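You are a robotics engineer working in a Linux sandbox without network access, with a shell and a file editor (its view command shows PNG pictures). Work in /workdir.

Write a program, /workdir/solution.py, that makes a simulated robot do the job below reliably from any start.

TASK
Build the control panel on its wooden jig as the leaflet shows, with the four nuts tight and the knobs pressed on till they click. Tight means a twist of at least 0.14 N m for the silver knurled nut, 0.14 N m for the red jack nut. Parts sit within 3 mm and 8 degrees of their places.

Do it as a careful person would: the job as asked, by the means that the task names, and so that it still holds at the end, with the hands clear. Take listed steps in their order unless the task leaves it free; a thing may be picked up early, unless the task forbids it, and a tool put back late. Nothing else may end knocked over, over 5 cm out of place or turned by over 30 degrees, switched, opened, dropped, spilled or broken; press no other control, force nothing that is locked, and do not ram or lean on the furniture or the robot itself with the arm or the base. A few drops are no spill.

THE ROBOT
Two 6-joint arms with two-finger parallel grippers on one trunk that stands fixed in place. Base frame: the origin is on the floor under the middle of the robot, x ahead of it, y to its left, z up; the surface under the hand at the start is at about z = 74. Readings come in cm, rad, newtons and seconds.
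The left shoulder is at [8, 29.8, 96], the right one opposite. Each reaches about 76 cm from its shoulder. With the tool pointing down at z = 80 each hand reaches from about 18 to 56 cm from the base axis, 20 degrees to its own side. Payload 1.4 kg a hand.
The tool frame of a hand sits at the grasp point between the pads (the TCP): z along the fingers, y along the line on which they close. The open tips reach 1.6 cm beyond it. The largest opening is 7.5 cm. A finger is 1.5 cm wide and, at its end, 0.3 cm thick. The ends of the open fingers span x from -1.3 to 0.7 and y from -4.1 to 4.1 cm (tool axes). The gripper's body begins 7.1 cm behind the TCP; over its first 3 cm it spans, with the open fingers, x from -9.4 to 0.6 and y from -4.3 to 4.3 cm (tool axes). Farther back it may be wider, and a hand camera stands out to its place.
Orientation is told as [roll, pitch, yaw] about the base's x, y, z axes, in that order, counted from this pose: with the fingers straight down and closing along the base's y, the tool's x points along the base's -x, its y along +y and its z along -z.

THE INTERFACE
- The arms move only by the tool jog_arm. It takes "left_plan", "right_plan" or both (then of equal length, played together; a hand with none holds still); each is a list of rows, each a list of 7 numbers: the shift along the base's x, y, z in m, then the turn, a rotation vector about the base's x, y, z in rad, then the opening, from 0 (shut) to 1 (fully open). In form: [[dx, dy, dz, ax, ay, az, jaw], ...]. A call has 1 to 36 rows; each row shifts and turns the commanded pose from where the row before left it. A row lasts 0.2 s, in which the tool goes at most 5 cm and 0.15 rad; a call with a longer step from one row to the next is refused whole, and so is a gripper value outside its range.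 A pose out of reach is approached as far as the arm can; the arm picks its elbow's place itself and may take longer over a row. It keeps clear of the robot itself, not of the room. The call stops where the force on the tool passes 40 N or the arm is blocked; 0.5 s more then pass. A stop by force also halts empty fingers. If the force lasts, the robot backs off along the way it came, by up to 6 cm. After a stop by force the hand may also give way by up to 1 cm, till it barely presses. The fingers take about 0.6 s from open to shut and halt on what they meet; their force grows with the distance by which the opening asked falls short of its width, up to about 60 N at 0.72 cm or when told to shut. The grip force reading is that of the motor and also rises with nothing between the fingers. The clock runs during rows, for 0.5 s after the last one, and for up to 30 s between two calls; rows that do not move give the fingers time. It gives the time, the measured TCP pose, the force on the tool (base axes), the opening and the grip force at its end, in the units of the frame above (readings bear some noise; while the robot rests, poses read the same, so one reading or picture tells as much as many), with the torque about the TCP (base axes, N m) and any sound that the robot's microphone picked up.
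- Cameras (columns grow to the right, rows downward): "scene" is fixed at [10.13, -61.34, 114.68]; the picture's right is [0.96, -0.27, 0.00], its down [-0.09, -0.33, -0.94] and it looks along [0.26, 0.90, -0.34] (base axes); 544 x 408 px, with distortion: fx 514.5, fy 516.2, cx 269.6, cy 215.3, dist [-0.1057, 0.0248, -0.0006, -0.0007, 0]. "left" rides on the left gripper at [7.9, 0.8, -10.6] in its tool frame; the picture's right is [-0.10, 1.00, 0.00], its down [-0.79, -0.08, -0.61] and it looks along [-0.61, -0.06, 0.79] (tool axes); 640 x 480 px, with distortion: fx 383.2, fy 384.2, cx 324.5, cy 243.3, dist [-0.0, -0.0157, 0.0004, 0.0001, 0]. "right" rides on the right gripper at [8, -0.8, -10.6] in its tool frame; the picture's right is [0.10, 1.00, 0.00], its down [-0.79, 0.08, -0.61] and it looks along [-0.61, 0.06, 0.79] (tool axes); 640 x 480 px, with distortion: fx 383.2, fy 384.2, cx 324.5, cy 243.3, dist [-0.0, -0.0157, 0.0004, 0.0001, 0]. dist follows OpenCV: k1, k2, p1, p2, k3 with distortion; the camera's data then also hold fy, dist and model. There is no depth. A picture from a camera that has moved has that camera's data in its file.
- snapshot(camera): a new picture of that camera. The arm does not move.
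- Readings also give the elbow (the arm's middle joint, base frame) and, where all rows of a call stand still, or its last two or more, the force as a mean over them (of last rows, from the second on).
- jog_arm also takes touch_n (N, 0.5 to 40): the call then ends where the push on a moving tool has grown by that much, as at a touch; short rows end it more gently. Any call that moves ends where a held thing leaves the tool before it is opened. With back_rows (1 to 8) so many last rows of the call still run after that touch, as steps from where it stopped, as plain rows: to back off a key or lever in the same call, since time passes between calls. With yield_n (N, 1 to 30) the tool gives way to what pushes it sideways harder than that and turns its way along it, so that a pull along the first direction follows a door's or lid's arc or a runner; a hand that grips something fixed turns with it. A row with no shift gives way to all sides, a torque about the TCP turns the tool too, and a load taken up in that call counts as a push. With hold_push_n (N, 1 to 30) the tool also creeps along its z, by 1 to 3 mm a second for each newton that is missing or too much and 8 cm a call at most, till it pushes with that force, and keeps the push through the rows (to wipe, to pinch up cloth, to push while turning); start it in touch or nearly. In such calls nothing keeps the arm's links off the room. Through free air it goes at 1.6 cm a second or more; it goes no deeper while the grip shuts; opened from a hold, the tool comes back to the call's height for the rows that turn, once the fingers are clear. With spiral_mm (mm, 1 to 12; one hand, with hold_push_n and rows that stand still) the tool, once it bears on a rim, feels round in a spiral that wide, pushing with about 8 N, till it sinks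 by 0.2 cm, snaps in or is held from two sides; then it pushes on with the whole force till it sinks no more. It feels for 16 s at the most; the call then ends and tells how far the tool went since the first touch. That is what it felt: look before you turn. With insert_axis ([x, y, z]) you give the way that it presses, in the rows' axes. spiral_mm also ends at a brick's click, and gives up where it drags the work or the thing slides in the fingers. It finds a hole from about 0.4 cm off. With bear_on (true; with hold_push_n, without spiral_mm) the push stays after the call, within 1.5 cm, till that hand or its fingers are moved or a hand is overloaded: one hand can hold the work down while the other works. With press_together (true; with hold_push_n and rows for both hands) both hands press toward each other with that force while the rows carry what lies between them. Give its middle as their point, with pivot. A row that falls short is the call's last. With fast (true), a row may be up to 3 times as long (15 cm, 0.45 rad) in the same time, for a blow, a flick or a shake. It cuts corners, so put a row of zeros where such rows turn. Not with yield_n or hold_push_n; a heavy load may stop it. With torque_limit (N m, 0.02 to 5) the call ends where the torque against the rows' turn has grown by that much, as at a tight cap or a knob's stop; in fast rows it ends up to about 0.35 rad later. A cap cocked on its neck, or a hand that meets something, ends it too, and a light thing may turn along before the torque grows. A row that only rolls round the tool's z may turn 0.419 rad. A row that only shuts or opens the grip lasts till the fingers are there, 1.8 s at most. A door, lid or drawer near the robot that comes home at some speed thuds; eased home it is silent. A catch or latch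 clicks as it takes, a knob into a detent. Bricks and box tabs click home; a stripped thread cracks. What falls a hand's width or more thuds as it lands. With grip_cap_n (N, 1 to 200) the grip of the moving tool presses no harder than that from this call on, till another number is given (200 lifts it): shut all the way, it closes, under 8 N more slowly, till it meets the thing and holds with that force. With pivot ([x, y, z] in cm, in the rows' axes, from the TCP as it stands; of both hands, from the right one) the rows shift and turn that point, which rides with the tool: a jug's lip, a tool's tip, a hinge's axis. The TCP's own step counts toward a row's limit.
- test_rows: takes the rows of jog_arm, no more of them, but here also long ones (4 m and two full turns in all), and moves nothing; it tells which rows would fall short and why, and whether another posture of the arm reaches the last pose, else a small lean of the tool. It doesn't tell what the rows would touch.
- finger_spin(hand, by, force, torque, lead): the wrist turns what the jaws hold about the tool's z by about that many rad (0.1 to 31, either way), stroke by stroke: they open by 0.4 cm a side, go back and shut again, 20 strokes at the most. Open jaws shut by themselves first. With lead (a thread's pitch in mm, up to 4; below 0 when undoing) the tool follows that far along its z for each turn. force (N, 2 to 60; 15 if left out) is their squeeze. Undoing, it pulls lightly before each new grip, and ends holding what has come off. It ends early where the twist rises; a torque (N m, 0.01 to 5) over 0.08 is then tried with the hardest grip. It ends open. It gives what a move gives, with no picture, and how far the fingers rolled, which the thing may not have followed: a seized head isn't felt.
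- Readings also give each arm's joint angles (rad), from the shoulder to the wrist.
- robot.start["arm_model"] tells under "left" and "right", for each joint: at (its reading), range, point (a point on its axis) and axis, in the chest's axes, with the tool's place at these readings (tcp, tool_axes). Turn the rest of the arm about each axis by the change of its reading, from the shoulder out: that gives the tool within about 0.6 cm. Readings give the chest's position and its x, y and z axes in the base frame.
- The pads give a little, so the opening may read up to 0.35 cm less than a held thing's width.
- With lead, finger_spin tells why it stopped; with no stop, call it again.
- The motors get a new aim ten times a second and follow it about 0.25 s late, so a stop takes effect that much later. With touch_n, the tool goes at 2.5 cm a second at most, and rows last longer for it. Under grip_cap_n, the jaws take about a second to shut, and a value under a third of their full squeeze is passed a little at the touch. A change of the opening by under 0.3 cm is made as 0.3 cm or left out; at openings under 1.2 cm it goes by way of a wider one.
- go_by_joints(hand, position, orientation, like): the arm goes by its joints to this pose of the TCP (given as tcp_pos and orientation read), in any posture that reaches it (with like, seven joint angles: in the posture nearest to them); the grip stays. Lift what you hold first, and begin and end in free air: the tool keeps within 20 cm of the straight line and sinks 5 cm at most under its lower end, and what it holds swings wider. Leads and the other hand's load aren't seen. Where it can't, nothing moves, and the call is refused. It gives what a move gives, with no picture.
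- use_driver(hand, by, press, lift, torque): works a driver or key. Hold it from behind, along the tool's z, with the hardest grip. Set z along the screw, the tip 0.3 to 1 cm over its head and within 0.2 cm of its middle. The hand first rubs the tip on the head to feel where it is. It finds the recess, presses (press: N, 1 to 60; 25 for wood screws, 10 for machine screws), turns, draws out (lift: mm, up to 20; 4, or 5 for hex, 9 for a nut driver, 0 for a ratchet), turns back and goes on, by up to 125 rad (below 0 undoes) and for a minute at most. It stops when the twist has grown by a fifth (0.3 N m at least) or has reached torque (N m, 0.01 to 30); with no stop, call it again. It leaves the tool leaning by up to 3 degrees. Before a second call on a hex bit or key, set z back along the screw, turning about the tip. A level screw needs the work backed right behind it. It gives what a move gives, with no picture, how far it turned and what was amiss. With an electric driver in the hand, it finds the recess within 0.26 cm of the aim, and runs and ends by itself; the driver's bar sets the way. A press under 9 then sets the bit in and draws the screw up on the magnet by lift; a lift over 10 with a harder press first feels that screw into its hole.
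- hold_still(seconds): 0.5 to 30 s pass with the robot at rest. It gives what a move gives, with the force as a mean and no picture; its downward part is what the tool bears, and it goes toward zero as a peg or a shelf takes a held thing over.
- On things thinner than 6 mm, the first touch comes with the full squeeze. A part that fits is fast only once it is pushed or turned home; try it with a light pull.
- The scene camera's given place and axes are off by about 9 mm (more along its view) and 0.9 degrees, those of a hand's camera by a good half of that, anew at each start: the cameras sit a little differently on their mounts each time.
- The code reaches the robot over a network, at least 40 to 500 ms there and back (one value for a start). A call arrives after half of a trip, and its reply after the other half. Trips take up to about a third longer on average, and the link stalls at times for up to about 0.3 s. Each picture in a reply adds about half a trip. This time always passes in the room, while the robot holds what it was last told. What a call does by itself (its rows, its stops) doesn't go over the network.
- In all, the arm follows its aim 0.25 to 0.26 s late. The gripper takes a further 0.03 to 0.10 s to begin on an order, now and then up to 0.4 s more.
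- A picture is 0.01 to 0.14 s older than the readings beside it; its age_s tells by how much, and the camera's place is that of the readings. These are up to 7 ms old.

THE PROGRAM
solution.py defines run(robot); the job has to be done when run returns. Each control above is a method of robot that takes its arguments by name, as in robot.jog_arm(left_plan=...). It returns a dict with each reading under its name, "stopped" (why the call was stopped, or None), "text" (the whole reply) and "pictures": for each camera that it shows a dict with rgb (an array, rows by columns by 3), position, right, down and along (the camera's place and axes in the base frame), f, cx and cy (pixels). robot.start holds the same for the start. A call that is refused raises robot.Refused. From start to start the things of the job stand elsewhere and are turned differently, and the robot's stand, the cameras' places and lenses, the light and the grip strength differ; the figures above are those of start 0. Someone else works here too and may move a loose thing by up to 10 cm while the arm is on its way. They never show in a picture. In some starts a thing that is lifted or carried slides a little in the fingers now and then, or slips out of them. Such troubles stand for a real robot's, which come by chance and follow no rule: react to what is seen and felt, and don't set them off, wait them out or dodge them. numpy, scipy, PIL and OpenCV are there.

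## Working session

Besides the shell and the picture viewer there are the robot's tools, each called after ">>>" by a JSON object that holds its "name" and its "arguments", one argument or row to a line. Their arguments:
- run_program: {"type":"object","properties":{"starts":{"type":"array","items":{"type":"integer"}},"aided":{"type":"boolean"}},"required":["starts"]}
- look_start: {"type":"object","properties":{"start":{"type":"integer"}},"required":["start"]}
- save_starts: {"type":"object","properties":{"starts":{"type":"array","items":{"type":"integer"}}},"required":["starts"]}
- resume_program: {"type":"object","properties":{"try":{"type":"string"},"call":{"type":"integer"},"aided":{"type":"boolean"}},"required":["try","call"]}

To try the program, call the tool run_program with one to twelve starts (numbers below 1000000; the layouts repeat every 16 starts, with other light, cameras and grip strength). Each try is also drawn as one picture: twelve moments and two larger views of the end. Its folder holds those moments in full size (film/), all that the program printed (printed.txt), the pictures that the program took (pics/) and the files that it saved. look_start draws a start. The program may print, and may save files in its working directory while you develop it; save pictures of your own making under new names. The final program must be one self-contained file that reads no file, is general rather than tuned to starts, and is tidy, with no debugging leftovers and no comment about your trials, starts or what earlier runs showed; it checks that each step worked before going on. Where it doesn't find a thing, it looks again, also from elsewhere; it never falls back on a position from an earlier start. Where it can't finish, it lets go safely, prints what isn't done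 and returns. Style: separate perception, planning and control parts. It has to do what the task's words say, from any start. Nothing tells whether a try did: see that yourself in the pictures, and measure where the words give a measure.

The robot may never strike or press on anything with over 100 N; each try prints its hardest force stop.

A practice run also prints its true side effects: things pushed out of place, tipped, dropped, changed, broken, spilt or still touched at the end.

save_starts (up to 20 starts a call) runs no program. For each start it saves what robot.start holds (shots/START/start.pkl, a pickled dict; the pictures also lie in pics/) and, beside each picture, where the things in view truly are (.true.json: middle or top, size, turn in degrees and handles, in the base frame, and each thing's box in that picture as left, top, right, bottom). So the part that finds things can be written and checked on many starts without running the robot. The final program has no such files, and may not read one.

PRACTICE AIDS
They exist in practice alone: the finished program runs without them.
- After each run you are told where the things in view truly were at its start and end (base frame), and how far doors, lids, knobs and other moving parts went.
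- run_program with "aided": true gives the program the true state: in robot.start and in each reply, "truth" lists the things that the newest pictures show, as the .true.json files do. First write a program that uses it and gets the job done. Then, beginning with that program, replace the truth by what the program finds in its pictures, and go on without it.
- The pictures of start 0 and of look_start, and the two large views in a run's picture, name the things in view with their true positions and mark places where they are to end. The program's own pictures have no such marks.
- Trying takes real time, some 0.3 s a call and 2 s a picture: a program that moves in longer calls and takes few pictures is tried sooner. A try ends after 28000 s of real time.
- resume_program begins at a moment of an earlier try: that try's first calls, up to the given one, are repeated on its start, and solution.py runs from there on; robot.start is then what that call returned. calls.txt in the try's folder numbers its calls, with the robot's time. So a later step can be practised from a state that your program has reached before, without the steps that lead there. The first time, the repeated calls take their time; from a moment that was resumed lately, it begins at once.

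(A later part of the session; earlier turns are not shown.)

```bash
cd /workdir; cat src/10_geometry* src/20_arm_model* src/30_things*
```

```text
"""Builds the guitar control panel on its jig: parts, plate, nuts, knobs.

Lengths are in cm and angles in rad. All places are told in the jig's frame: the origin is the
middle of the jig's top, x points away from the robot, y to its left and z up. Each arm is
calibrated against the jig from its own camera, so readings are never trusted on their own.
"""
from contextlib import suppress
from copy import copy
from dataclasses import dataclass, field, replace
from functools import cache, cached_property, partial
from itertools import chain, islice, product

import cv2
import numpy as np
from scipy.spatial.transform import Rotation

# ======================================================================================
# Geometry
# ======================================================================================

UP = np.array([0.0, 0.0, 1.0])


def turn(vector):
    return cv2.Rodrigues(np.asarray(vector, float))[0]


def turn_about(axis, angle):
    """Rotations about the x, y or z axis (0, 1, 2) for an array of angles."""
    angle = np.asarray(angle, float)
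    a, b = (axis + 1) % 3, (axis + 2) % 3
    out = np.zeros(angle.shape + (3, 3))
    out[..., axis, axis] = 1
    out[..., a, a] = out[..., b, b] = np.cos(angle)
    out[..., b, a] = np.sin(angle)
    out[..., a, b] = -np.sin(angle)
    return out


def pose(rotation=np.eye(3), place=(0, 0, 0)):
    rotation, place = np.asarray(rotation, float), np.asarray(place, float)
    out = np.zeros(np.broadcast_shapes(rotation.shape[:-2], place.shape[:-1]) + (4, 4))
    out[..., :3, :3], out[..., :3, 3], out[..., 3, 3] = rotation, place, 1
    return out


def shift(x=0.0, y=0.0, z=0.0):
    return pose(place=(x, y, z))


def upright(place, yaw=0.0):
    return pose(turn_about(2, yaw), place)


def inverse(frame):
    return np.linalg.inv(frame)


def carry(frame, points):
    return np.asarray(points) @ frame[:3, :3].T + frame[:3, 3]


def twist(six):
    return pose(turn(six[3:6]), six[:3])


def untwist(frame):
    return np.concatenate([frame[..., :3, 3], Rotation.from_matrix(frame[..., :3, :3]).as_rotvec()], -1)


def turn_to(axis):
    """A rotation that takes z to this direction."""
    return turn_about(2, np.arctan2(axis[1], axis[0])) @ turn_about(1, np.arccos(np.clip(axis[2], -1, 1)))


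def heading(frame):
    return np.arctan2(frame[1, 0], frame[0, 0])


def lean(frame):
    return np.arccos(np.clip(frame[..., 2, 2], -1, 1))


def is_at(frame, seat, tolerance=0.2):
    gap = untwist(inverse(seat) @ frame)
    return norm(gap[:3]) < tolerance and norm(gap[3:]) < 0.12


def wrap(angle):
    return (angle + np.pi) % (2 * np.pi) - np.pi


def norm(vector):
    return np.linalg.norm(vector, axis=-1)


def unit(vector):
    return vector / np.maximum(norm(vector), 1e-9)[..., None]


def hand_turn(yaw, tilt=0.0):
    """The tool pointing down, turned by yaw, its fingers tilted away from the camera's side."""
    return turn_about(2, yaw) @ turn_about(1, np.pi - np.asarray(tilt))


def in_steps(start, end, stride, angle):
    """Poses along the straight way from start (left out) to end, at most so far and so much turned apart."""
    way, swing = end[:3, 3] - start[:3, 3], Rotation.from_matrix(end[:3, :3] @ start[:3, :3].T).as_rotvec()
    count = int(max(norm(way) / stride, norm(swing) / angle)) + 1
    part = np.arange(1, count + 1)[:, None] / count
    return pose(Rotation.from_rotvec(part * swing).as_matrix() @ start[:3, :3], start[:3, 3] + part * way)


def arc(middle, radius, first=0.0, last=2 * np.pi, z=0.0):
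    angle = np.linspace(first, last, 49)
    rx, ry = np.broadcast_to(radius, 2)
    return np.c_[middle[0] + rx * np.cos(angle), middle[1] + ry * np.sin(angle), np.full(49, z)]


def along(corners, count):
    """Evenly spread points on a polyline, and its directions there."""
    corners = np.array(corners, float)
    corners = np.pad(corners, ((0, 0), (0, 3 - corners.shape[1])))
    run = np.r_[0, np.cumsum(norm(np.diff(corners, axis=0)))]
    where = (np.arange(count) + 0.5) / count * run[-1]

    def at(way):
        return np.stack([np.interp(way, run, column) for column in corners.T], -1)

    return at(where), unit(at(where + 0.01) - at(where - 0.01))


def least_squares(misfit, guess, mean, information, weights=None, outlier=None, rounds=2):
    """Gauss-Newton with a Gaussian prior; misfits beyond `outlier` lose their weight."""
    values = np.array(guess, float)
    for _ in range(rounds):
        now = misfit(values)
        slope = np.stack([(misfit(values + step) - now) / 1e-5 for step in 1e-5 * np.eye(len(values))], 1)
        base = np.ones(len(now)) if weights is None else weights
        change = np.zeros(len(values))
        for _ in range(4 if outlier else 1):
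            weight = base / (1 + ((now + slope @ change) / outlier) ** 2) ** 2 if outlier else base
            total = slope.T @ (slope * weight[:, None]) + information
            change = -np.linalg.solve(total, slope.T @ (weight * now) + information @ (values - mean))
        values = values + change
    return values, total


def spread(*sigmas):
    """The information matrix of independent errors."""
    return np.diag(np.hstack(sigmas).astype(float) ** -2)


# ======================================================================================
# The arm's model
# ======================================================================================

JOINTS = [0, 1, 3, 4, 5, 6]
JOINT_LOW = np.array([-2.583, -1.536, 0.035, -1.536, 0.035, -2.059])
JOINT_HIGH = np.array([3.019, 2.059, 3.054, 1.536, 3.107, 2.059])
UPPER_ARM, FOREARM, FOREARM_KINK, WRIST_LINK = 26.4, 25.224, 0.2402, 7.4
HUB_TO_TCP = np.array([4.4, 0.0, 16.63])
FULL_OPENING = 7.5
TIP = 1.6
FINGER_FRONT = 0.6
FINGER_BACK = [(-0.516, 1.6), (-1.753, 0.236), (-2.889, -1.5), (-4.286, -3.5), (-6.6, -7.1)]  # x, z
FINGER_THICKNESS = [(0.265, 1.6), (0.743, -1.108), (1.192, -2.2), (1.731, -3.5), (3.4, -7.1)]  # y, z


def finger_section(z):
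    """How far the finger reaches back (x) and how thick it is, at a z of the tool."""
    back, thick = np.array(FINGER_BACK)[::-1], np.array(FINGER_THICKNESS)[::-1]
    return np.interp(z, back[:, 1], back[:, 0]), np.interp(z, thick[:, 1], thick[:, 0])


class Linkage:
    """Closed-form kinematics of one arm in the robot's base frame."""

    def __init__(self, side, chest):
        self.sense = -1 if side == "left" else 1
        self.root = np.array(chest) + [6, -30 * self.sense, 0]
        swing = (-0.4958, -0.5472, 1.6008) if side == "left" else (-0.5332, -0.4831, 1.4148)
        self.mount = pose(turn(swing), (7.95, -0.78 * self.sense, -10.63 if side == "left" else -10.77))

    def forward(self, q, stretch=(0, 0)):
        """The tool's pose, and the places of shoulder, elbow, wrist and hub."""
        pitch = np.cumsum(q[..., 1:4], -1) - [0, FOREARM_KINK, 0]
        links = np.array([UPPER_ARM + stretch[0], FOREARM + stretch[1], WRIST_LINK])
        steps = np.stack([links * np.sin(pitch), 0 * pitch, links * np.cos(pitch)], -1)
        steps = np.concatenate([np.broadcast_to([2.0, 0, 0], steps[..., :1, :].shape), steps], -2)
        slew = turn_about(2, self.sense * q[..., 0])
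        places = self.root + np.cumsum(steps, -2) @ np.swapaxes(slew, -1, -2)
        axes = (slew @ turn_about(1, pitch[..., 2]) @ turn_about(0, self.sense * (q[..., 4] - np.pi / 2))
                @ turn_about(2, self.sense * q[..., 5]))
        return pose(axes, places[..., 3, :] + axes @ HUB_TO_TCP), places

    def backward(self, tool, stretch=(0, 0), least_bend=0.0):
        """Joint angles for tool poses; out of reach, the elbow keeps its least bend."""
        hub = tool[..., :3, 3] - tool[..., :3, :3] @ HUB_TO_TCP - self.root
        slew = np.arctan2(hub[..., 1], hub[..., 0])
        axes = turn_about(2, -slew) @ tool[..., :3, :3]
        pitch = np.arctan2(axes[..., 0, 2], axes[..., 2, 2]) % (2 * np.pi)
        out = np.hypot(hub[..., 0], hub[..., 1]) - 2 - WRIST_LINK * np.sin(pitch)
        high = hub[..., 2] - WRIST_LINK * np.cos(pitch)
        upper, fore = UPPER_ARM + stretch[0], FOREARM + stretch[1]
        bend = np.arccos(np.clip((out ** 2 + high ** 2 - upper ** 2 - fore ** 2) / (2 * upper * fore), -1, 1))
        bend = np.maximum(bend, least_bend)
        shoulder = np.arctan2(out, high) - np.arctan2(fore * np.sin(bend), upper + fore * np.cos(bend))
        elbow = bend + FOREARM_KINK
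        return np.stack([self.sense * slew, shoulder, elbow, pitch - shoulder - elbow,
                         np.pi / 2 - self.sense * np.arcsin(np.clip(axes[..., 1, 2], -1, 1)),
                         self.sense * np.arctan2(axes[..., 1, 0], axes[..., 1, 1])], -1)

    def levers(self, q):
        """Roughly how hard the arm's weight pulls on the four joints that bear it."""
        tool, places = self.forward(q * [0, 1, 1, 1, 1, 1])
        hand = tool[..., :3, 3] + tool[..., :3, :3] @ [-3.0, 0, -10]
        return np.stack([places[..., 2, 0] - 40, places[..., 2, 0] - places[..., 1, 0] - 20,
                         hand[..., 0] - places[..., 2, 0], hand[..., 1] - places[..., 3, 1]], -1) / 20


class Calibration:
    """Where one arm truly is over the jig, learnt from its camera's sightings of the jig."""

    STAND, OFFSET, MOUNT, SAG, STRETCH, PLAY = (slice(0, 6), slice(6, 12), slice(12, 18),
                                                slice(18, 22), slice(22, 24), slice(24, 27))
    LOOSE_JOINTS = [0, 4, 5]

    def __init__(self, linkage):
        self.linkage = linkage
        self.mean = np.zeros(27)
        self.mean[:3] = 40, 0, 76.5
        self.information = spread(30, 30, 0.5, 0.015, 0.015, 0.2, 0.015, 0.02, 0.02, 0.07, 0.07, 0.07,
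                                  [0.4] * 3, [0.006] * 3, [0.006] * 4, [0.25] * 2, [0.0015] * 3)
        self.values = self.mean.copy()
        self.sightings = []

    @property
    def stand(self):
        """The robot's base frame."""
        return inverse(twist(self.values[self.STAND]))

    @property
    def mount(self):
        return twist(self.values[self.MOUNT]) @ self.linkage.mount

    def set_mount(self, values, information):
        self.mean[self.MOUNT] = self.values[self.MOUNT] = values
        self.information[self.MOUNT, self.MOUNT] = information

    def errors(self, q, play, values):
        error = np.broadcast_to(values[self.OFFSET], q.shape).copy()
        error[..., 1:5] += values[self.SAG] * self.linkage.levers(q)
        error[..., self.LOOSE_JOINTS] += values[self.PLAY] * play
        return error

    def forward(self, q, play=0.0, values=None):
        values = self.values if values is None else values
        tool, places = self.linkage.forward(q + self.errors(q, play, values), values[self.STRETCH])
        stand = inverse(twist(values[self.STAND]))
        return stand @ tool, carry(stand, places)

    def backward(self, tool, play=0.0, least_bend=0.28):
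        true = self.linkage.backward(twist(self.values[self.STAND]) @ tool, self.values[self.STRETCH], least_bend)
        return true - self.errors(true - self.values[self.OFFSET], play, self.values)

    def slack(self, q):
        """How far joint readings are from the nearest limit, the stretched elbow included."""
        room = np.minimum(q - JOINT_LOW, JOINT_HIGH - q).min(-1)
        straight = FOREARM_KINK + max(0.0, -self.values[self.OFFSET][2])
        return np.minimum(room, (q[..., 2] - straight - 0.3) / 2)

    def learn(self, q, play, eye, covariance):
        """Takes in a camera pose over the jig; the covariance is that of the tool's pose."""
        steadiness = np.diag(np.r_[[0.03] * 3, [0.0012] * 3] ** 2)
        self.sightings.append((q, play, eye, np.linalg.inv(np.linalg.cholesky(covariance + steadiness))))
        q, play, eyes, whiten = (np.array(column) for column in zip(*self.sightings[-80:]))

        def misfit(values):
            seen = eyes @ inverse(twist(values[self.MOUNT]) @ self.linkage.mount)
            gap = untwist(inverse(self.forward(q, play, values)[0]) @ seen)
            return (whiten @ gap[..., None]).ravel()

        first = len(q) < 8
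        self.values, _ = least_squares(misfit, self.values, self.mean, self.information,
                                       outlier=None if first else 6.0, rounds=4 if first else 1)


# ======================================================================================
# The things of the job
# ======================================================================================

TABLE = -2.5
JIG_HALF = np.array([3.9, 10.0])
JIG_CORNER = 0.52
POCKET_DEPTH, SHAFT_TOP = 0.6, 3.0
POCKETS = np.array([[0.896, y, -POCKET_DEPTH] for y in (6.6, 2.2, -2.2, -6.6)])
POCKET_RADII = (1.266, 1.266, 1.266, 1.068)
SLOT_HALF_WIDTH, SLOT_LENGTH = 0.875, 2.46
LABEL_X = -2.796
VOL_STROKES = [[(-1.255, 0.382), (-1.017, -0.304)], [(-0.863, -0.292), (-0.623, 0.393)],
               arc((0.05, 0), (0.383, 0.412))[:, :2], [(0.763, 0.39), (0.763, -0.27)],
               [(0.88, -0.389), (1.32, -0.389)]]
TONE_STROKES = [[(-1.39, 0.286), (-0.88, 0.286)], [(-1.12, 0.18), (-1.12, -0.29)],
                arc((-0.419, 0), (0.292, 0.317))[:, :2], [(0.128, 0.1), (0.128, -0.29)],
                [(0.608, 0.29), (0.608, -0.1)], [(0.91, 0.24), (0.91, -0.24)],
                [(0.98, 0.296), (1.32, 0.296)], [(0.98, 0), (1.32, 0)], [(0.98, -0.303), (1.32, -0.303)]]
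OUT_STROKES = [arc((-0.886, 0.01), (0.382, 0.411))[:, :2], [(-0.166, 0.39), (-0.166, -0.1)],
               [(0.46, -0.1), (0.46, 0.39)], [(0.68, 0.396), (1.39, 0.396)], [(1.057, 0.24), (1.057, -0.39)]]
LABELS = [VOL_STROKES, VOL_STROKES, TONE_STROKES, OUT_STROKES]


@dataclass(frozen=True)
class Solid:
    """An upright prism: a box of half sizes `half` about `middle`, rounded off by `radius`."""
    radius: float
    low: float
    high: float
    half: tuple = (0.0, 0.0)
    middle: tuple = (0.0, 0.0)
    taper: float = 0.0

    def beside(self, points):
        offset = points[..., :2] - self.middle
        beyond = np.abs(offset) - self.half
        outside = norm(np.maximum(beyond, 0)) + np.minimum(beyond.max(-1), 0)
        return outside - self.radius - self.taper * np.clip(offset[..., 1], -self.half[1], self.half[1])

    def distance(self, points):
        beside = self.beside(points)
        above = np.maximum(points[..., 2] - self.high, self.low - points[..., 2])
        return np.hypot(np.maximum(beside, 0), np.maximum(above, 0)) + np.minimum(np.maximum(beside, above), 0)

    def blocks(self, points, eye, margin):
        """Whether the sight lines from the eye to the points pass through."""
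        sight, to_middle = eye - points, np.array([*self.middle, (self.low + self.high) / 2]) - points
        reach, length = np.hypot(np.hypot(*self.half) + self.radius + 0.5, (self.high - self.low) / 2), norm(sight)
        nearest = (to_middle * sight).sum(1) / length ** 2
        near = norm(to_middle - nearest[:, None] * sight) < reach
        if near.any():
            points, sight, nearest, reach = points[near], sight[near], nearest[near], reach / length[near]
            levels = np.sort(([self.low, self.high - 0.01] - points[:, 2:]) / (sight[:, 2:] + 1e-9), 1)
            enter, leave = np.maximum(levels[:, 0], nearest - reach).clip(0), np.minimum(levels[:, 1], nearest + reach)
            part = enter[:, None] + (leave - enter)[:, None] * np.linspace(0.03, 1, 12)
            beside = self.beside(points[:, None] + part[..., None] * sight[:, None])
            near[near] = (beside < margin).any(1) & (leave > enter + 1e-5) & (enter < 1)
        return near


@dataclass(frozen=True, eq=False)
class Kind:
    """A kind of thing. Round ones stand on their origin, with a tab toward -x if they have one."""
    name: str
    solids: tuple
    rings: tuple = ()
    radius: float = 0.0
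    height: float = 0.0
    has_tab: bool = False

    @property
    def width(self):
        """What the fingers take between them."""
        return 2 * self.radius

    @property
    def middle(self):
        return self.height / 2 * UP

    @cached_property
    def extent(self):
        """How far it reaches from its origin."""
        return max(np.hypot(norm(np.abs(solid.middle) + solid.half) + solid.radius, max(solid.high, -solid.low))
                   for solid in self.solids)


TAB = (Solid(0, 0.1, 0.31, (0.6, 0.8), (-1.45, 0)), Solid(0, 0.3, 0.43, (0.35, 0.7), (-2.0, 0)))
POT = dict(solids=(Solid(1.2, 0, 1.4), Solid(0.435, 1.4, 2.0), Solid(0.3, 2.0, 3.55)) + TAB,
           rings=((1.2, 0.1), (1.2, 1.4), (0.435, 1.4), (0.435, 2.0), (0.21, 3.6)), radius=1.2, height=3.6, has_tab=True)
VOLUME = Kind("volume potentiometer", **POT)
TONE = Kind("tone potentiometer", **POT)
JACK = Kind("jack socket", (Solid(0.99, 0, 1.4), Solid(0.465, 1.4, 2.1)) + TAB,
            ((0.99, 0.1), (0.99, 1.4), (0.465, 1.4), (0.465, 2.1), (0.272, 2.1)), 0.99, 2.1, True)
SILVER_NUT = Kind("silver nut", (Solid(0.85, 0, 0.8),), ((0.85, 0), (0.85, 0.8), (0.467, 0.8)), 0.85, 0.8)
RED_NUT = Kind("red nut", (Solid(1.05, 0, 0.8),), ((1.05, 0), (1.05, 0.8), (0.463, 0.8)), 1.05, 0.8)
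KNOB = Kind("knob", (Solid(1.34, 0, 0.2), Solid(0.96, 0.45, 1.8)), ((1.346, 0), (0.711, 1.89)), 0.96, 1.9)
PLATE_HOLES = np.array([[0.0, y, 0.0] for y in (6.6, 2.2, -2.2, -6.6)])
PLATE_THICKNESS = 0.2
PLATE = Kind("plate", (Solid(1.78, -PLATE_THICKNESS, 0, (0, 7.1), (0, -0.31), 0.0423),), radius=1.9)
JIG = Kind("jig", (Solid(JIG_CORNER, TABLE, 0, tuple(JIG_HALF - JIG_CORNER)),))
REST = Kind("plate rest", tuple(Solid(0, TABLE, TABLE + 1.0, (2.4, 0.4), (-11.2, y)) for y in (4.5, -4.5))
            + (Solid(0, TABLE, TABLE + 0.4, (0.8, 5.6), (-11.2, 0)),))
KIT = {VOLUME: 2, TONE: 1, JACK: 1, PLATE: 1, SILVER_NUT: 3, RED_NUT: 1, KNOB: 3}
NUTS = (SILVER_NUT, RED_NUT)
REST_TOP = np.array([-11.2, 0, TABLE + 1.0])


@dataclass(eq=False)
class Thing:
    kind: Kind
    frame: np.ndarray = field(default_factory=lambda: np.eye(4))

    @property
    def place(self):
        return self.frame[:3, 3]

    def distance(self, points):
        local = carry(inverse(self.frame), points)
        return np.min([solid.distance(local) for solid in self.kind.solids], 0)


def lying(kind, spot, yaw):
    """The pose of a thing that lies on a level surface."""
    return upright(spot + (PLATE_THICKNESS if kind is PLATE else 0) * UP, yaw)


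def hidden(points, eye, things, margin=0.0):
    """Which points the things hide from the eye."""
    covered = np.zeros(len(points), bool)
    for thing in things:
        back = inverse(thing.frame)
        local, local_eye = carry(back, points), carry(back, eye)
        for solid in thing.kind.solids:
            covered |= solid.blocks(local, local_eye, margin)
    return covered
```

```bash
cd /workdir; cat src/40_views* src/45_parts*
```

```text
# ======================================================================================
# Perception: pictures and edges
# ======================================================================================

BRIGHT_LEFT, BRIGHT_RIGHT, DARK_LINE, ANY_STEP = 1, -1, 0, 2


@dataclass
class Edges:
    """Points on a model's edges, with direction, look and the group that each belongs to."""
    points: np.ndarray
    directions: np.ndarray
    looks: np.ndarray
    groups: np.ndarray

    @classmethod
    def of(cls, pieces):
        """From pieces (polyline, number of points, look, group)."""
        points, directions = zip(*[along(line, count) for line, count, _, _ in pieces])
        counts = [piece[1] for piece in pieces]
        return cls(np.vstack(points), np.vstack(directions),
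                   np.repeat([piece[2] for piece in pieces], counts),
                   np.repeat([piece[3] for piece in pieces], counts))

    def __getitem__(self, chosen):
        return Edges(*(column[chosen] for column in vars(self).values()))

    def __add__(self, other):
        return Edges(*map(np.concatenate, zip(vars(self).values(), vars(other).values())))


class View:
    """A hand camera's picture, with the camera's pose (eye) and the tool's."""

    def __init__(self, shot):
        self.rgb = shot["rgb"].astype(np.float32)
        self.focal = np.array([shot["f"], shot["fy"]])
        self.middle = np.array([shot["cx"], shot["cy"]])
        self.distortion = np.array(shot["dist"], float)
        axes = Rotation.from_matrix(np.array([shot["right"], shot["down"], shot["along"]]).T)
        self.told = pose(axes.as_matrix(), shot["position"])
        self.grey = cv2.GaussianBlur(self.rgb @ np.float32([0.5, 0.5, 0]), (0, 0), 0.6)
        self.free = np.ones(self.grey.shape, np.uint8)
        self.eye = self.tool = np.eye(4)
        self.on_jig = False

    @cached_property
    def shades(self):
        """The colours as logarithms, in which an edge is as strong in shadow as in light."""
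        return np.log(cv2.GaussianBlur(self.rgb, (0, 0), 0.6) + 25)

    def pixels(self, points, eye=None):
        local = carry(inverse(self.eye if eye is None else eye), points)
        depth = np.maximum(local[..., 2], 0.5)
        x, y = local[..., 0] / depth, local[..., 1] / depth
        k1, k2, p1, p2, k3 = self.distortion
        r2 = np.minimum(x * x + y * y, 2.0)
        radial = 1 + r2 * (k1 + r2 * (k2 + r2 * k3))
        bent = [x * radial + 2 * p1 * x * y + p2 * (r2 + 2 * x * x),
                y * radial + p1 * (r2 + 2 * y * y) + 2 * p2 * x * y]
        return np.stack(bent, -1) * self.focal + self.middle

    @staticmethod
    def sample(image, pixels):
        pixels = pixels.astype(np.float32)
        return cv2.remap(image, pixels[..., 0], pixels[..., 1], cv2.INTER_LINEAR, borderMode=cv2.BORDER_REPLICATE)

    def sees(self, pixels, rim=3):
        size = np.array(self.grey.shape[::-1])
        index = np.clip(np.round(pixels), 0, size - 1).astype(int)
        inside = ((pixels > rim) & (pixels < size - 1 - rim)).all(-1)
        return inside & (self.free[index[..., 1], index[..., 0]] > 0)

    def mask_fingers(self, mount, opening):
        self.free[:] = 1
        self.free[375:] = 0
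        heights = np.array([1.6, 0.24, -1.1, -2.2, -3.5, -7.1])
        back, thick = finger_section(heights)
        for side in (1, -1):
            corners = np.array([[(x, side * (opening / 2 + y), z) for x in (b, FINGER_FRONT) for y in (0, t)]
                                for z, b, t in zip(heights, back, thick)])
            pixels = np.round(self.pixels(corners, mount)).astype(np.int32)
            for k in range(len(heights) - 1):
                cv2.fillConvexPoly(self.free, cv2.convexHull(pixels[k:k + 2].reshape(-1, 2)), 0)
        self.free = cv2.erode(self.free, np.ones((7, 7), np.uint8))

    def project(self, edges, eye):
        """Edge points in the picture and the normals to their left."""
        pixels = self.pixels(edges.points, eye)
        ahead = unit(self.pixels(edges.points + 0.02 * edges.directions, eye) - pixels)
        return pixels, np.stack([ahead[:, 1], -ahead[:, 0]], -1)

    def search(self, pixels, normals, looks, reach):
        """The best matching edge within reach of each pixel along its normal, and its strength."""
        steps = np.arange(-reach - 3, reach + 3.01, 0.5)
        spots = pixels[:, None] + steps[None, :, None] * normals[:, None]
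        sideways = normals[:, None, ::-1] * [1, -1]
        if (looks == ANY_STEP).all():
            line = sum(self.sample(self.rgb, spots + k * sideways) for k in (-1, 0, 1)) / 3
            response = norm(line[:, 8:-4] - line[:, 4:-8]) * 0.75
        else:
            line = sum(self.sample(self.grey, spots + k * sideways) for k in (-1, 0, 1)) / 3
            response = np.where(looks[:, None] == DARK_LINE, (line[:, 2:-10] + line[:, 10:-2]) / 2 - line[:, 6:-6],
                                (line[:, 8:-4] - line[:, 4:-8]) * looks[:, None])
        steps = steps[7:-7]
        peaks = (response[:, 1:-1] >= response[:, 2:]) & (response[:, 1:-1] >= response[:, :-2])
        best = np.argmax(peaks * response[:, 1:-1] * np.exp(-0.8 * (steps / reach) ** 2), 1)
        row = np.arange(len(best))
        before, top, after = (response[row, best + k] for k in range(3))
        found = peaks[row, best] & (top > 0)
        offset = steps[best] + 0.25 * (before - after) / np.minimum(before - 2 * top + after, -1e-6) * found
        return pixels + offset[:, None] * normals, np.where(found, top, 0)


@dataclass
class Fit:
    """The outcome of laying a model's edges on pictures."""
    frame: np.ndarray
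    values: np.ndarray
    information: np.ndarray
    groups: np.ndarray
    matched: np.ndarray

    def share(self, *groups):
        chosen = np.isin(self.groups, groups) if groups else np.ones(len(self.groups), bool)
        return self.matched[chosen].sum() / (chosen.sum() + 2)


def fit_edges(views, edges_in, frame_of, information, reaches, guess=None, strong=40.0):
    """Moves a model till its edges lie on those in the views.

    frame_of(values) is the model's pose, with values zero by prior; edges_in(view, frame, reach)
    gives the edges to look for. Bright things bleed over their edges, so a swell is fitted too.
    """
    count = len(information)
    values = np.r_[np.zeros(count) if guess is None else guess, 0.0]
    prior = np.pad(information, (0, 1))
    prior[-1, -1] = 0.3 ** -2
    for reach in reaches:
        frame, found = frame_of(values[:count]), []
        for view in views:
            edges = edges_in(view, frame, reach)
            pixels, normals = view.project(edges, inverse(frame) @ view.eye)
            seen = view.sees(pixels)
            if seen.sum() >= 4:
                edges, normals = edges[seen], normals[seen]
                found.append((view, edges, normals) + view.search(pixels[seen], normals, edges.looks, reach))
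        if not found:
            return Fit(frame, values[:count], information, np.zeros(0, int), np.zeros(0, bool))
        strength = np.concatenate([entry[4] for entry in found])
        weights = np.clip(strength / strong, 0, 1) ** 2 * (strength > 0.2 * strong)

        def misfit(trial):
            back = inverse(frame_of(trial[:count]))
            return np.concatenate([((view.pixels(edges.points, back @ view.eye) - targets) * normals).sum(1)
                                   - trial[-1] * (edges.looks % 2 * edges.looks)
                                   for view, edges, normals, targets, _ in found])

        values, total = least_squares(misfit, values, 0 * values, prior, weights, max(0.7, 0.6 * reach))
    matched = (np.abs(misfit(values)) < 0.9) & (weights > 0.08)
    return Fit(frame_of(values[:count]), values[:count], inverse(inverse(total)[:count, :count]),
               np.concatenate([entry[1].groups for entry in found]), matched)


# ======================================================================================
# Perception: the fingers and the jig
# ======================================================================================

def finger_edges(opening):
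    """The outline of both fingers as their own camera sees it, in the tool's frame."""
    pieces = []
    back, thick = FINGER_BACK[:4], FINGER_THICKNESS[:4]
    lines = [([(FINGER_FRONT, 0.05, TIP), (FINGER_FRONT, thick[0][0] - 0.05, TIP)], 8),
             ([(back[0][0], 0, TIP), (FINGER_FRONT - 0.05, 0, TIP)], 8)]
    for k in range(3):
        lines.append(([(x, 0, z) for x, z in (back[k + 1], back[k])], 12))
        lines.append(([(FINGER_FRONT, y, z) for y, z in thick[k:k + 2]], 16))
    for side in (1, -1):
        pieces += [((np.array(line) + [0, opening / 2 + 0.013, 0]) * [1, side, 1], count, side, side)
                   for line, count in lines]
    return Edges.of(pieces)


def find_mount(view, nominal):
    """How the camera sits on the hand, from a picture of the open fingers."""
    edges = finger_edges(FULL_OPENING)
    information = spread([0.4] * 3, [0.006] * 3)
    view.eye = nominal
    pixels, normals = view.project(edges, nominal)
    image = cv2.GaussianBlur(np.log(view.rgb.max(2) + 20), (0, 0), 1.5)
    slides = np.stack(np.meshgrid(*[np.arange(-52, 53, 1.5)] * 2), -1).reshape(-1, 1, 2)
    near_tip = edges.points[:, 2] > 0.3
    for side in (1, -1):
        own = edges.groups == side
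        outward = 4 * normals[own] * edges.looks[own, None]
        step = view.sample(image, pixels[own] + slides + outward) - view.sample(image, pixels[own] + slides - outward)
        pixels[own] += slides[(step.clip(-0.7, 0.7) @ (1 + 2 * near_tip[own])).argmax()]
    guess, _ = least_squares(lambda six: (view.pixels(edges.points, twist(six) @ nominal) - pixels)[near_tip].ravel() / 4,
                             np.zeros(6), np.zeros(6), information, rounds=3)
    return fit_edges([view], lambda *_: edges, lambda six: inverse(twist(six)), information, (8, 5, 3, 2, 2), guess, 30)


OUTLINE, LETTERS, FIRST_POCKET = 0, 1, 2


def jig_edges():
    (long_x, long_y), pieces = JIG_HALF, []
    inner = JIG_HALF - JIG_CORNER
    for k, corner in enumerate([(1, 1), (-1, 1), (-1, -1), (1, -1)]):
        pieces.append((arc(inner * corner, JIG_CORNER, k * np.pi / 2, (k + 1) * np.pi / 2), 4, BRIGHT_LEFT, OUTLINE))
    for side in (1, -1):
        pieces.append((side * np.array([(long_x, -inner[1]), (long_x, inner[1])]), 80, BRIGHT_LEFT, OUTLINE))
        pieces.append((side * np.array([(inner[0], long_y), (-inner[0], long_y)]), 30, BRIGHT_LEFT, OUTLINE))
    for k, ((x, y, _), radius, strokes) in enumerate(zip(POCKETS, POCKET_RADII, LABELS)):
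        half, end = SLOT_HALF_WIDTH, x - SLOT_LENGTH
        sweep, neck = np.pi - np.arcsin(half / radius) - 0.1, x - np.sqrt(radius ** 2 - half ** 2) - 0.1
        rim = [(arc((x, y), radius, -sweep, sweep), 28), ([(neck, y + half), (end + 0.1, y + half)], 7),
               ([(end, y + half - 0.1), (end, y - half + 0.1)], 7), ([(end + 0.1, y - half), (neck, y - half)], 7)]
        pieces += [(line, count, BRIGHT_RIGHT, FIRST_POCKET + k) for line, count in rim]
        for stroke in map(np.array, strokes):
            pieces.append((np.c_[LABEL_X + stroke[:, 1], y - stroke[:, 0]], 12 if len(stroke) > 2 else 4,
                           DARK_LINE, LETTERS))
    return Edges.of(pieces)


JIG_EDGES = jig_edges()


def track_jig(view, doubt, covers=(), strict=False):
    """Corrects the view's pose on the jig's edges. Gives the tool's covariance, or None."""
    tool, eye = view.tool, view.eye
    shown = JIG_EDGES[~hidden(JIG_EDGES.points, eye[:3, 3], covers, margin=0.15)]

    def edges_in(_view, _frame, reach):
        return shown[(shown.groups == OUTLINE) | (reach < 5) | ((shown.groups != LETTERS) & (reach < 8))]

    def frame_of(six):
        return tool @ inverse(twist(six)) @ inverse(tool)

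    pixels = 383 * doubt / norm(eye[:3, 3])
    reaches = [reach for reach in (32, 20, 12, 7) if reach < 3.5 * pixels] + [4, 3, 2]
    fit = fit_edges([view], edges_in, frame_of, spread([doubt] * 3, [0.06 * doubt] * 3), reaches)
    inner = fit.share(*range(LETTERS, FIRST_POCKET + 4))
    if fit.matched.sum() < 70 or fit.share(OUTLINE) < 0.55 or inner < 0.4:
        return None
    if strict and (fit.matched.sum() < 220 or fit.share(LETTERS) < 0.45):
        return None
    view.eye, view.tool = inverse(fit.frame) @ eye, inverse(fit.frame) @ tool
    return inverse(fit.information)


def jig_guesses(view):
    """Poses, in the view's frame of reference, where a block of wood of the jig's size lies on the mat."""
    cell = 0.3
    ground = np.stack(np.meshgrid(np.arange(-25, 30, cell), np.arange(-40, 40, cell), [TABLE / 2], indexing="ij"), -1)
    ground = ground[:, :, 0]
    pixels = view.pixels(ground)
    seen, colour = view.sees(pixels), view.sample(view.rgb, pixels)
    if seen.sum() < 2000:
        return []
    warmth = (colour[..., 0] - colour[..., 2]) / (colour[..., 0] + colour[..., 2] + 20)
    wood = np.clip((warmth - np.percentile(warmth[seen], 8) - 0.08) / 0.12, 0, 1)
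    wood = ((2 * wood - 1) * seen).astype(np.float32)
    grid = np.stack(np.meshgrid(np.arange(-36, 37) * cell, np.arange(-48, 49) * cell, indexing="ij"), -1)
    yaws, scores = np.radians(np.arange(-27, 28, 3)), []
    for yaw in yaws:
        beyond = (np.abs(grid @ turn_about(2, yaw)[:2, :2]) - JIG_HALF).max(-1)
        inside, around = beyond < 0, (beyond > 0.6) & (beyond < 2.6)
        means = [cv2.filter2D(wood, -1, (part / part.sum()).astype(np.float32), borderType=cv2.BORDER_CONSTANT)
                 for part in (inside, around)]
        scores.append(means[0].clip(0) * (-means[1]).clip(0))
    scores, guesses = np.array(scores), []
    while len(guesses) < 3 and scores.max() > 0.12:
        k, i, j = np.unravel_index(scores.argmax(), scores.shape)
        guesses.append(upright(np.r_[ground[i, j, :2], 0], yaws[k]))
        scores[:, max(i - 8, 0):i + 9, max(j - 8, 0):j + 9] = 0
    return guesses


def find_jig(view):
    """Looks for the jig anywhere in the view; as track_jig."""
    eye, tool = view.eye, view.tool
    for guess in jig_guesses(view):
        view.eye, view.tool = inverse(guess) @ eye, inverse(guess) @ tool
        covariance = track_jig(view, 1.5, strict=True)
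        if covariance is not None:
            return covariance
    view.eye, view.tool = eye, tool
    return None


# ======================================================================================
# Perception: the loose parts
# ======================================================================================

FIRST_HOLE, FLANK, TAB_EDGE = 4, 10, 11
TIPPED = 0.5  # the lean from which on a part no longer counts as upright


def fixed_edges(kind):
    """The edges of a part that don't depend on where it is seen from."""
    if kind is PLATE:
        body = kind.solids[0]
        wide, narrow = body.middle[1] + body.half[1], body.middle[1] - body.half[1]
        flare = np.arcsin(body.taper)
        head = arc((0, wide), body.radius + body.taper * body.half[1], -flare, np.pi + flare)
        tail = arc((0, narrow), body.radius - body.taper * body.half[1], np.pi + flare, 2 * np.pi - flare)
        lines = [(head, 30, 0), (tail, 24, 1), ([head[-1], tail[0]], 50, 2), ([tail[-1], head[0]], 50, 3)]
        lines += [(arc(hole, 0.51), 16, FIRST_HOLE + k) for k, hole in enumerate(PLATE_HOLES)]
    else:
        lines = [(arc((0, 0), radius, z=z), 36 if radius > 0.6 else 20, k) for k, (radius, z) in enumerate(kind.rings)]
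    if kind.has_tab:
        lines += [([(-1.0, y, 0.31), (-2.05, y, 0.31)], 5, TAB_EDGE) for y in (0.8, -0.8)]
        for y in (-0.552, 0, 0.552):
            lines += [([(-1.7, y + s, 0.43), (-2.3, y + s, 0.43)], 3, TAB_EDGE) for s in (0.15, -0.15)]
            lines += [([(x, y - 0.07, 0.43), (x, y + 0.07, 0.43)], 2, TAB_EDGE) for x in (-1.645, -2.355)]
    looks = {0: BRIGHT_RIGHT, 1: BRIGHT_LEFT} if kind is KNOB else {}
    return Edges.of([(line, count, looks.get(group, ANY_STEP), group) for line, count, group in lines])


def tipped_edges(kind):
    """The edges of a round part that show from the side and from below."""
    rings = {KNOB: ((1.346, 0), (1.346, 0.2), (0.92, 1.8))}.get(kind, kind.rings + ((0.467, 0),) * (kind in NUTS))
    pieces = [(arc((0, 0), radius, z=z), 36 if radius > 0.6 else 20, ANY_STEP, k) for k, (radius, z) in enumerate(rings)]
    for z in (0.1, 0.31) if kind.has_tab else ():
        corners = [(-0.8, 0.8, z), (-2.05, 0.8, z), (-2.05, -0.8, z), (-0.8, -0.8, z)]
        pieces += [(line, 6, ANY_STEP, TAB_EDGE) for line in zip(corners, corners[1:])]
    return Edges.of(pieces)


FIXED_EDGES = {kind: fixed_edges(kind) for kind in KIT}
TIPPED_EDGES = {kind: tipped_edges(kind) for kind in KIT if kind is not PLATE}


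def flank_edges(kind, eye, looks):
    """The straight outlines of a part's cylinders, for an eye in the part's frame."""
    pieces = []
    for solid in kind.solids:
        if solid.half == (0, 0) and solid.high - solid.low > 0.35:
            swing = np.arccos(solid.radius / norm(eye[:2]))
            for angle, look in zip(np.arctan2(eye[1], eye[0]) + np.array([swing, -swing]), looks):
                spot = solid.radius * np.cos(angle), solid.radius * np.sin(angle)
                pieces.append(([spot + (solid.low,), spot + (solid.high,)], 6, look, FLANK))
    return Edges.of(pieces)


def part_edges(kind, frame, eye, covers=(), tipped=False):
    """The edges of a part that can be seen from the eye. Of a tipped knob, only the outline shows."""
    local = carry(inverse(frame), eye)
    edges, looks = FIXED_EDGES[kind], (ANY_STEP, ANY_STEP)
    if kind is PLATE:
        outward = np.cross(edges.directions, UP) * np.where(edges.groups < FIRST_HOLE, 1, -1)[:, None]
        side_shows = ((local - edges.points) * outward).sum(1) > 0
        edges = replace(edges, points=edges.points - np.outer(side_shows, UP) * PLATE_THICKNESS * 0.6)
    else:
        if tipped or lean(frame) > TIPPED:
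            edges = TIPPED_EDGES[kind]
            if kind is KNOB:
                edges = edges[~hidden(edges.points, 10 * (kind.middle - local), [Thing(kind)], margin=-0.05)]
        elif kind is KNOB:
            looks = BRIGHT_RIGHT, BRIGHT_LEFT
        if norm(local[:2]) > 2:
            edges = edges + flank_edges(kind, local, looks)
        edges = edges[~hidden(edges.points, local, [Thing(kind)], margin=-0.05 if kind is KNOB else -0.02)]
    return edges[~hidden(carry(frame, edges.points), eye, covers, margin=0.05)]


def fit_part(kind, frame, views, information, reaches, covers=(), strong=40.0):
    """Fits a part's pose; the prior is on its shift and turn in its own frame."""
    return fit_edges(views, lambda view, now, _: part_edges(kind, now, view.eye[:3, 3], covers),
                     lambda six: frame @ twist(six), information, reaches, strong=strong)
```

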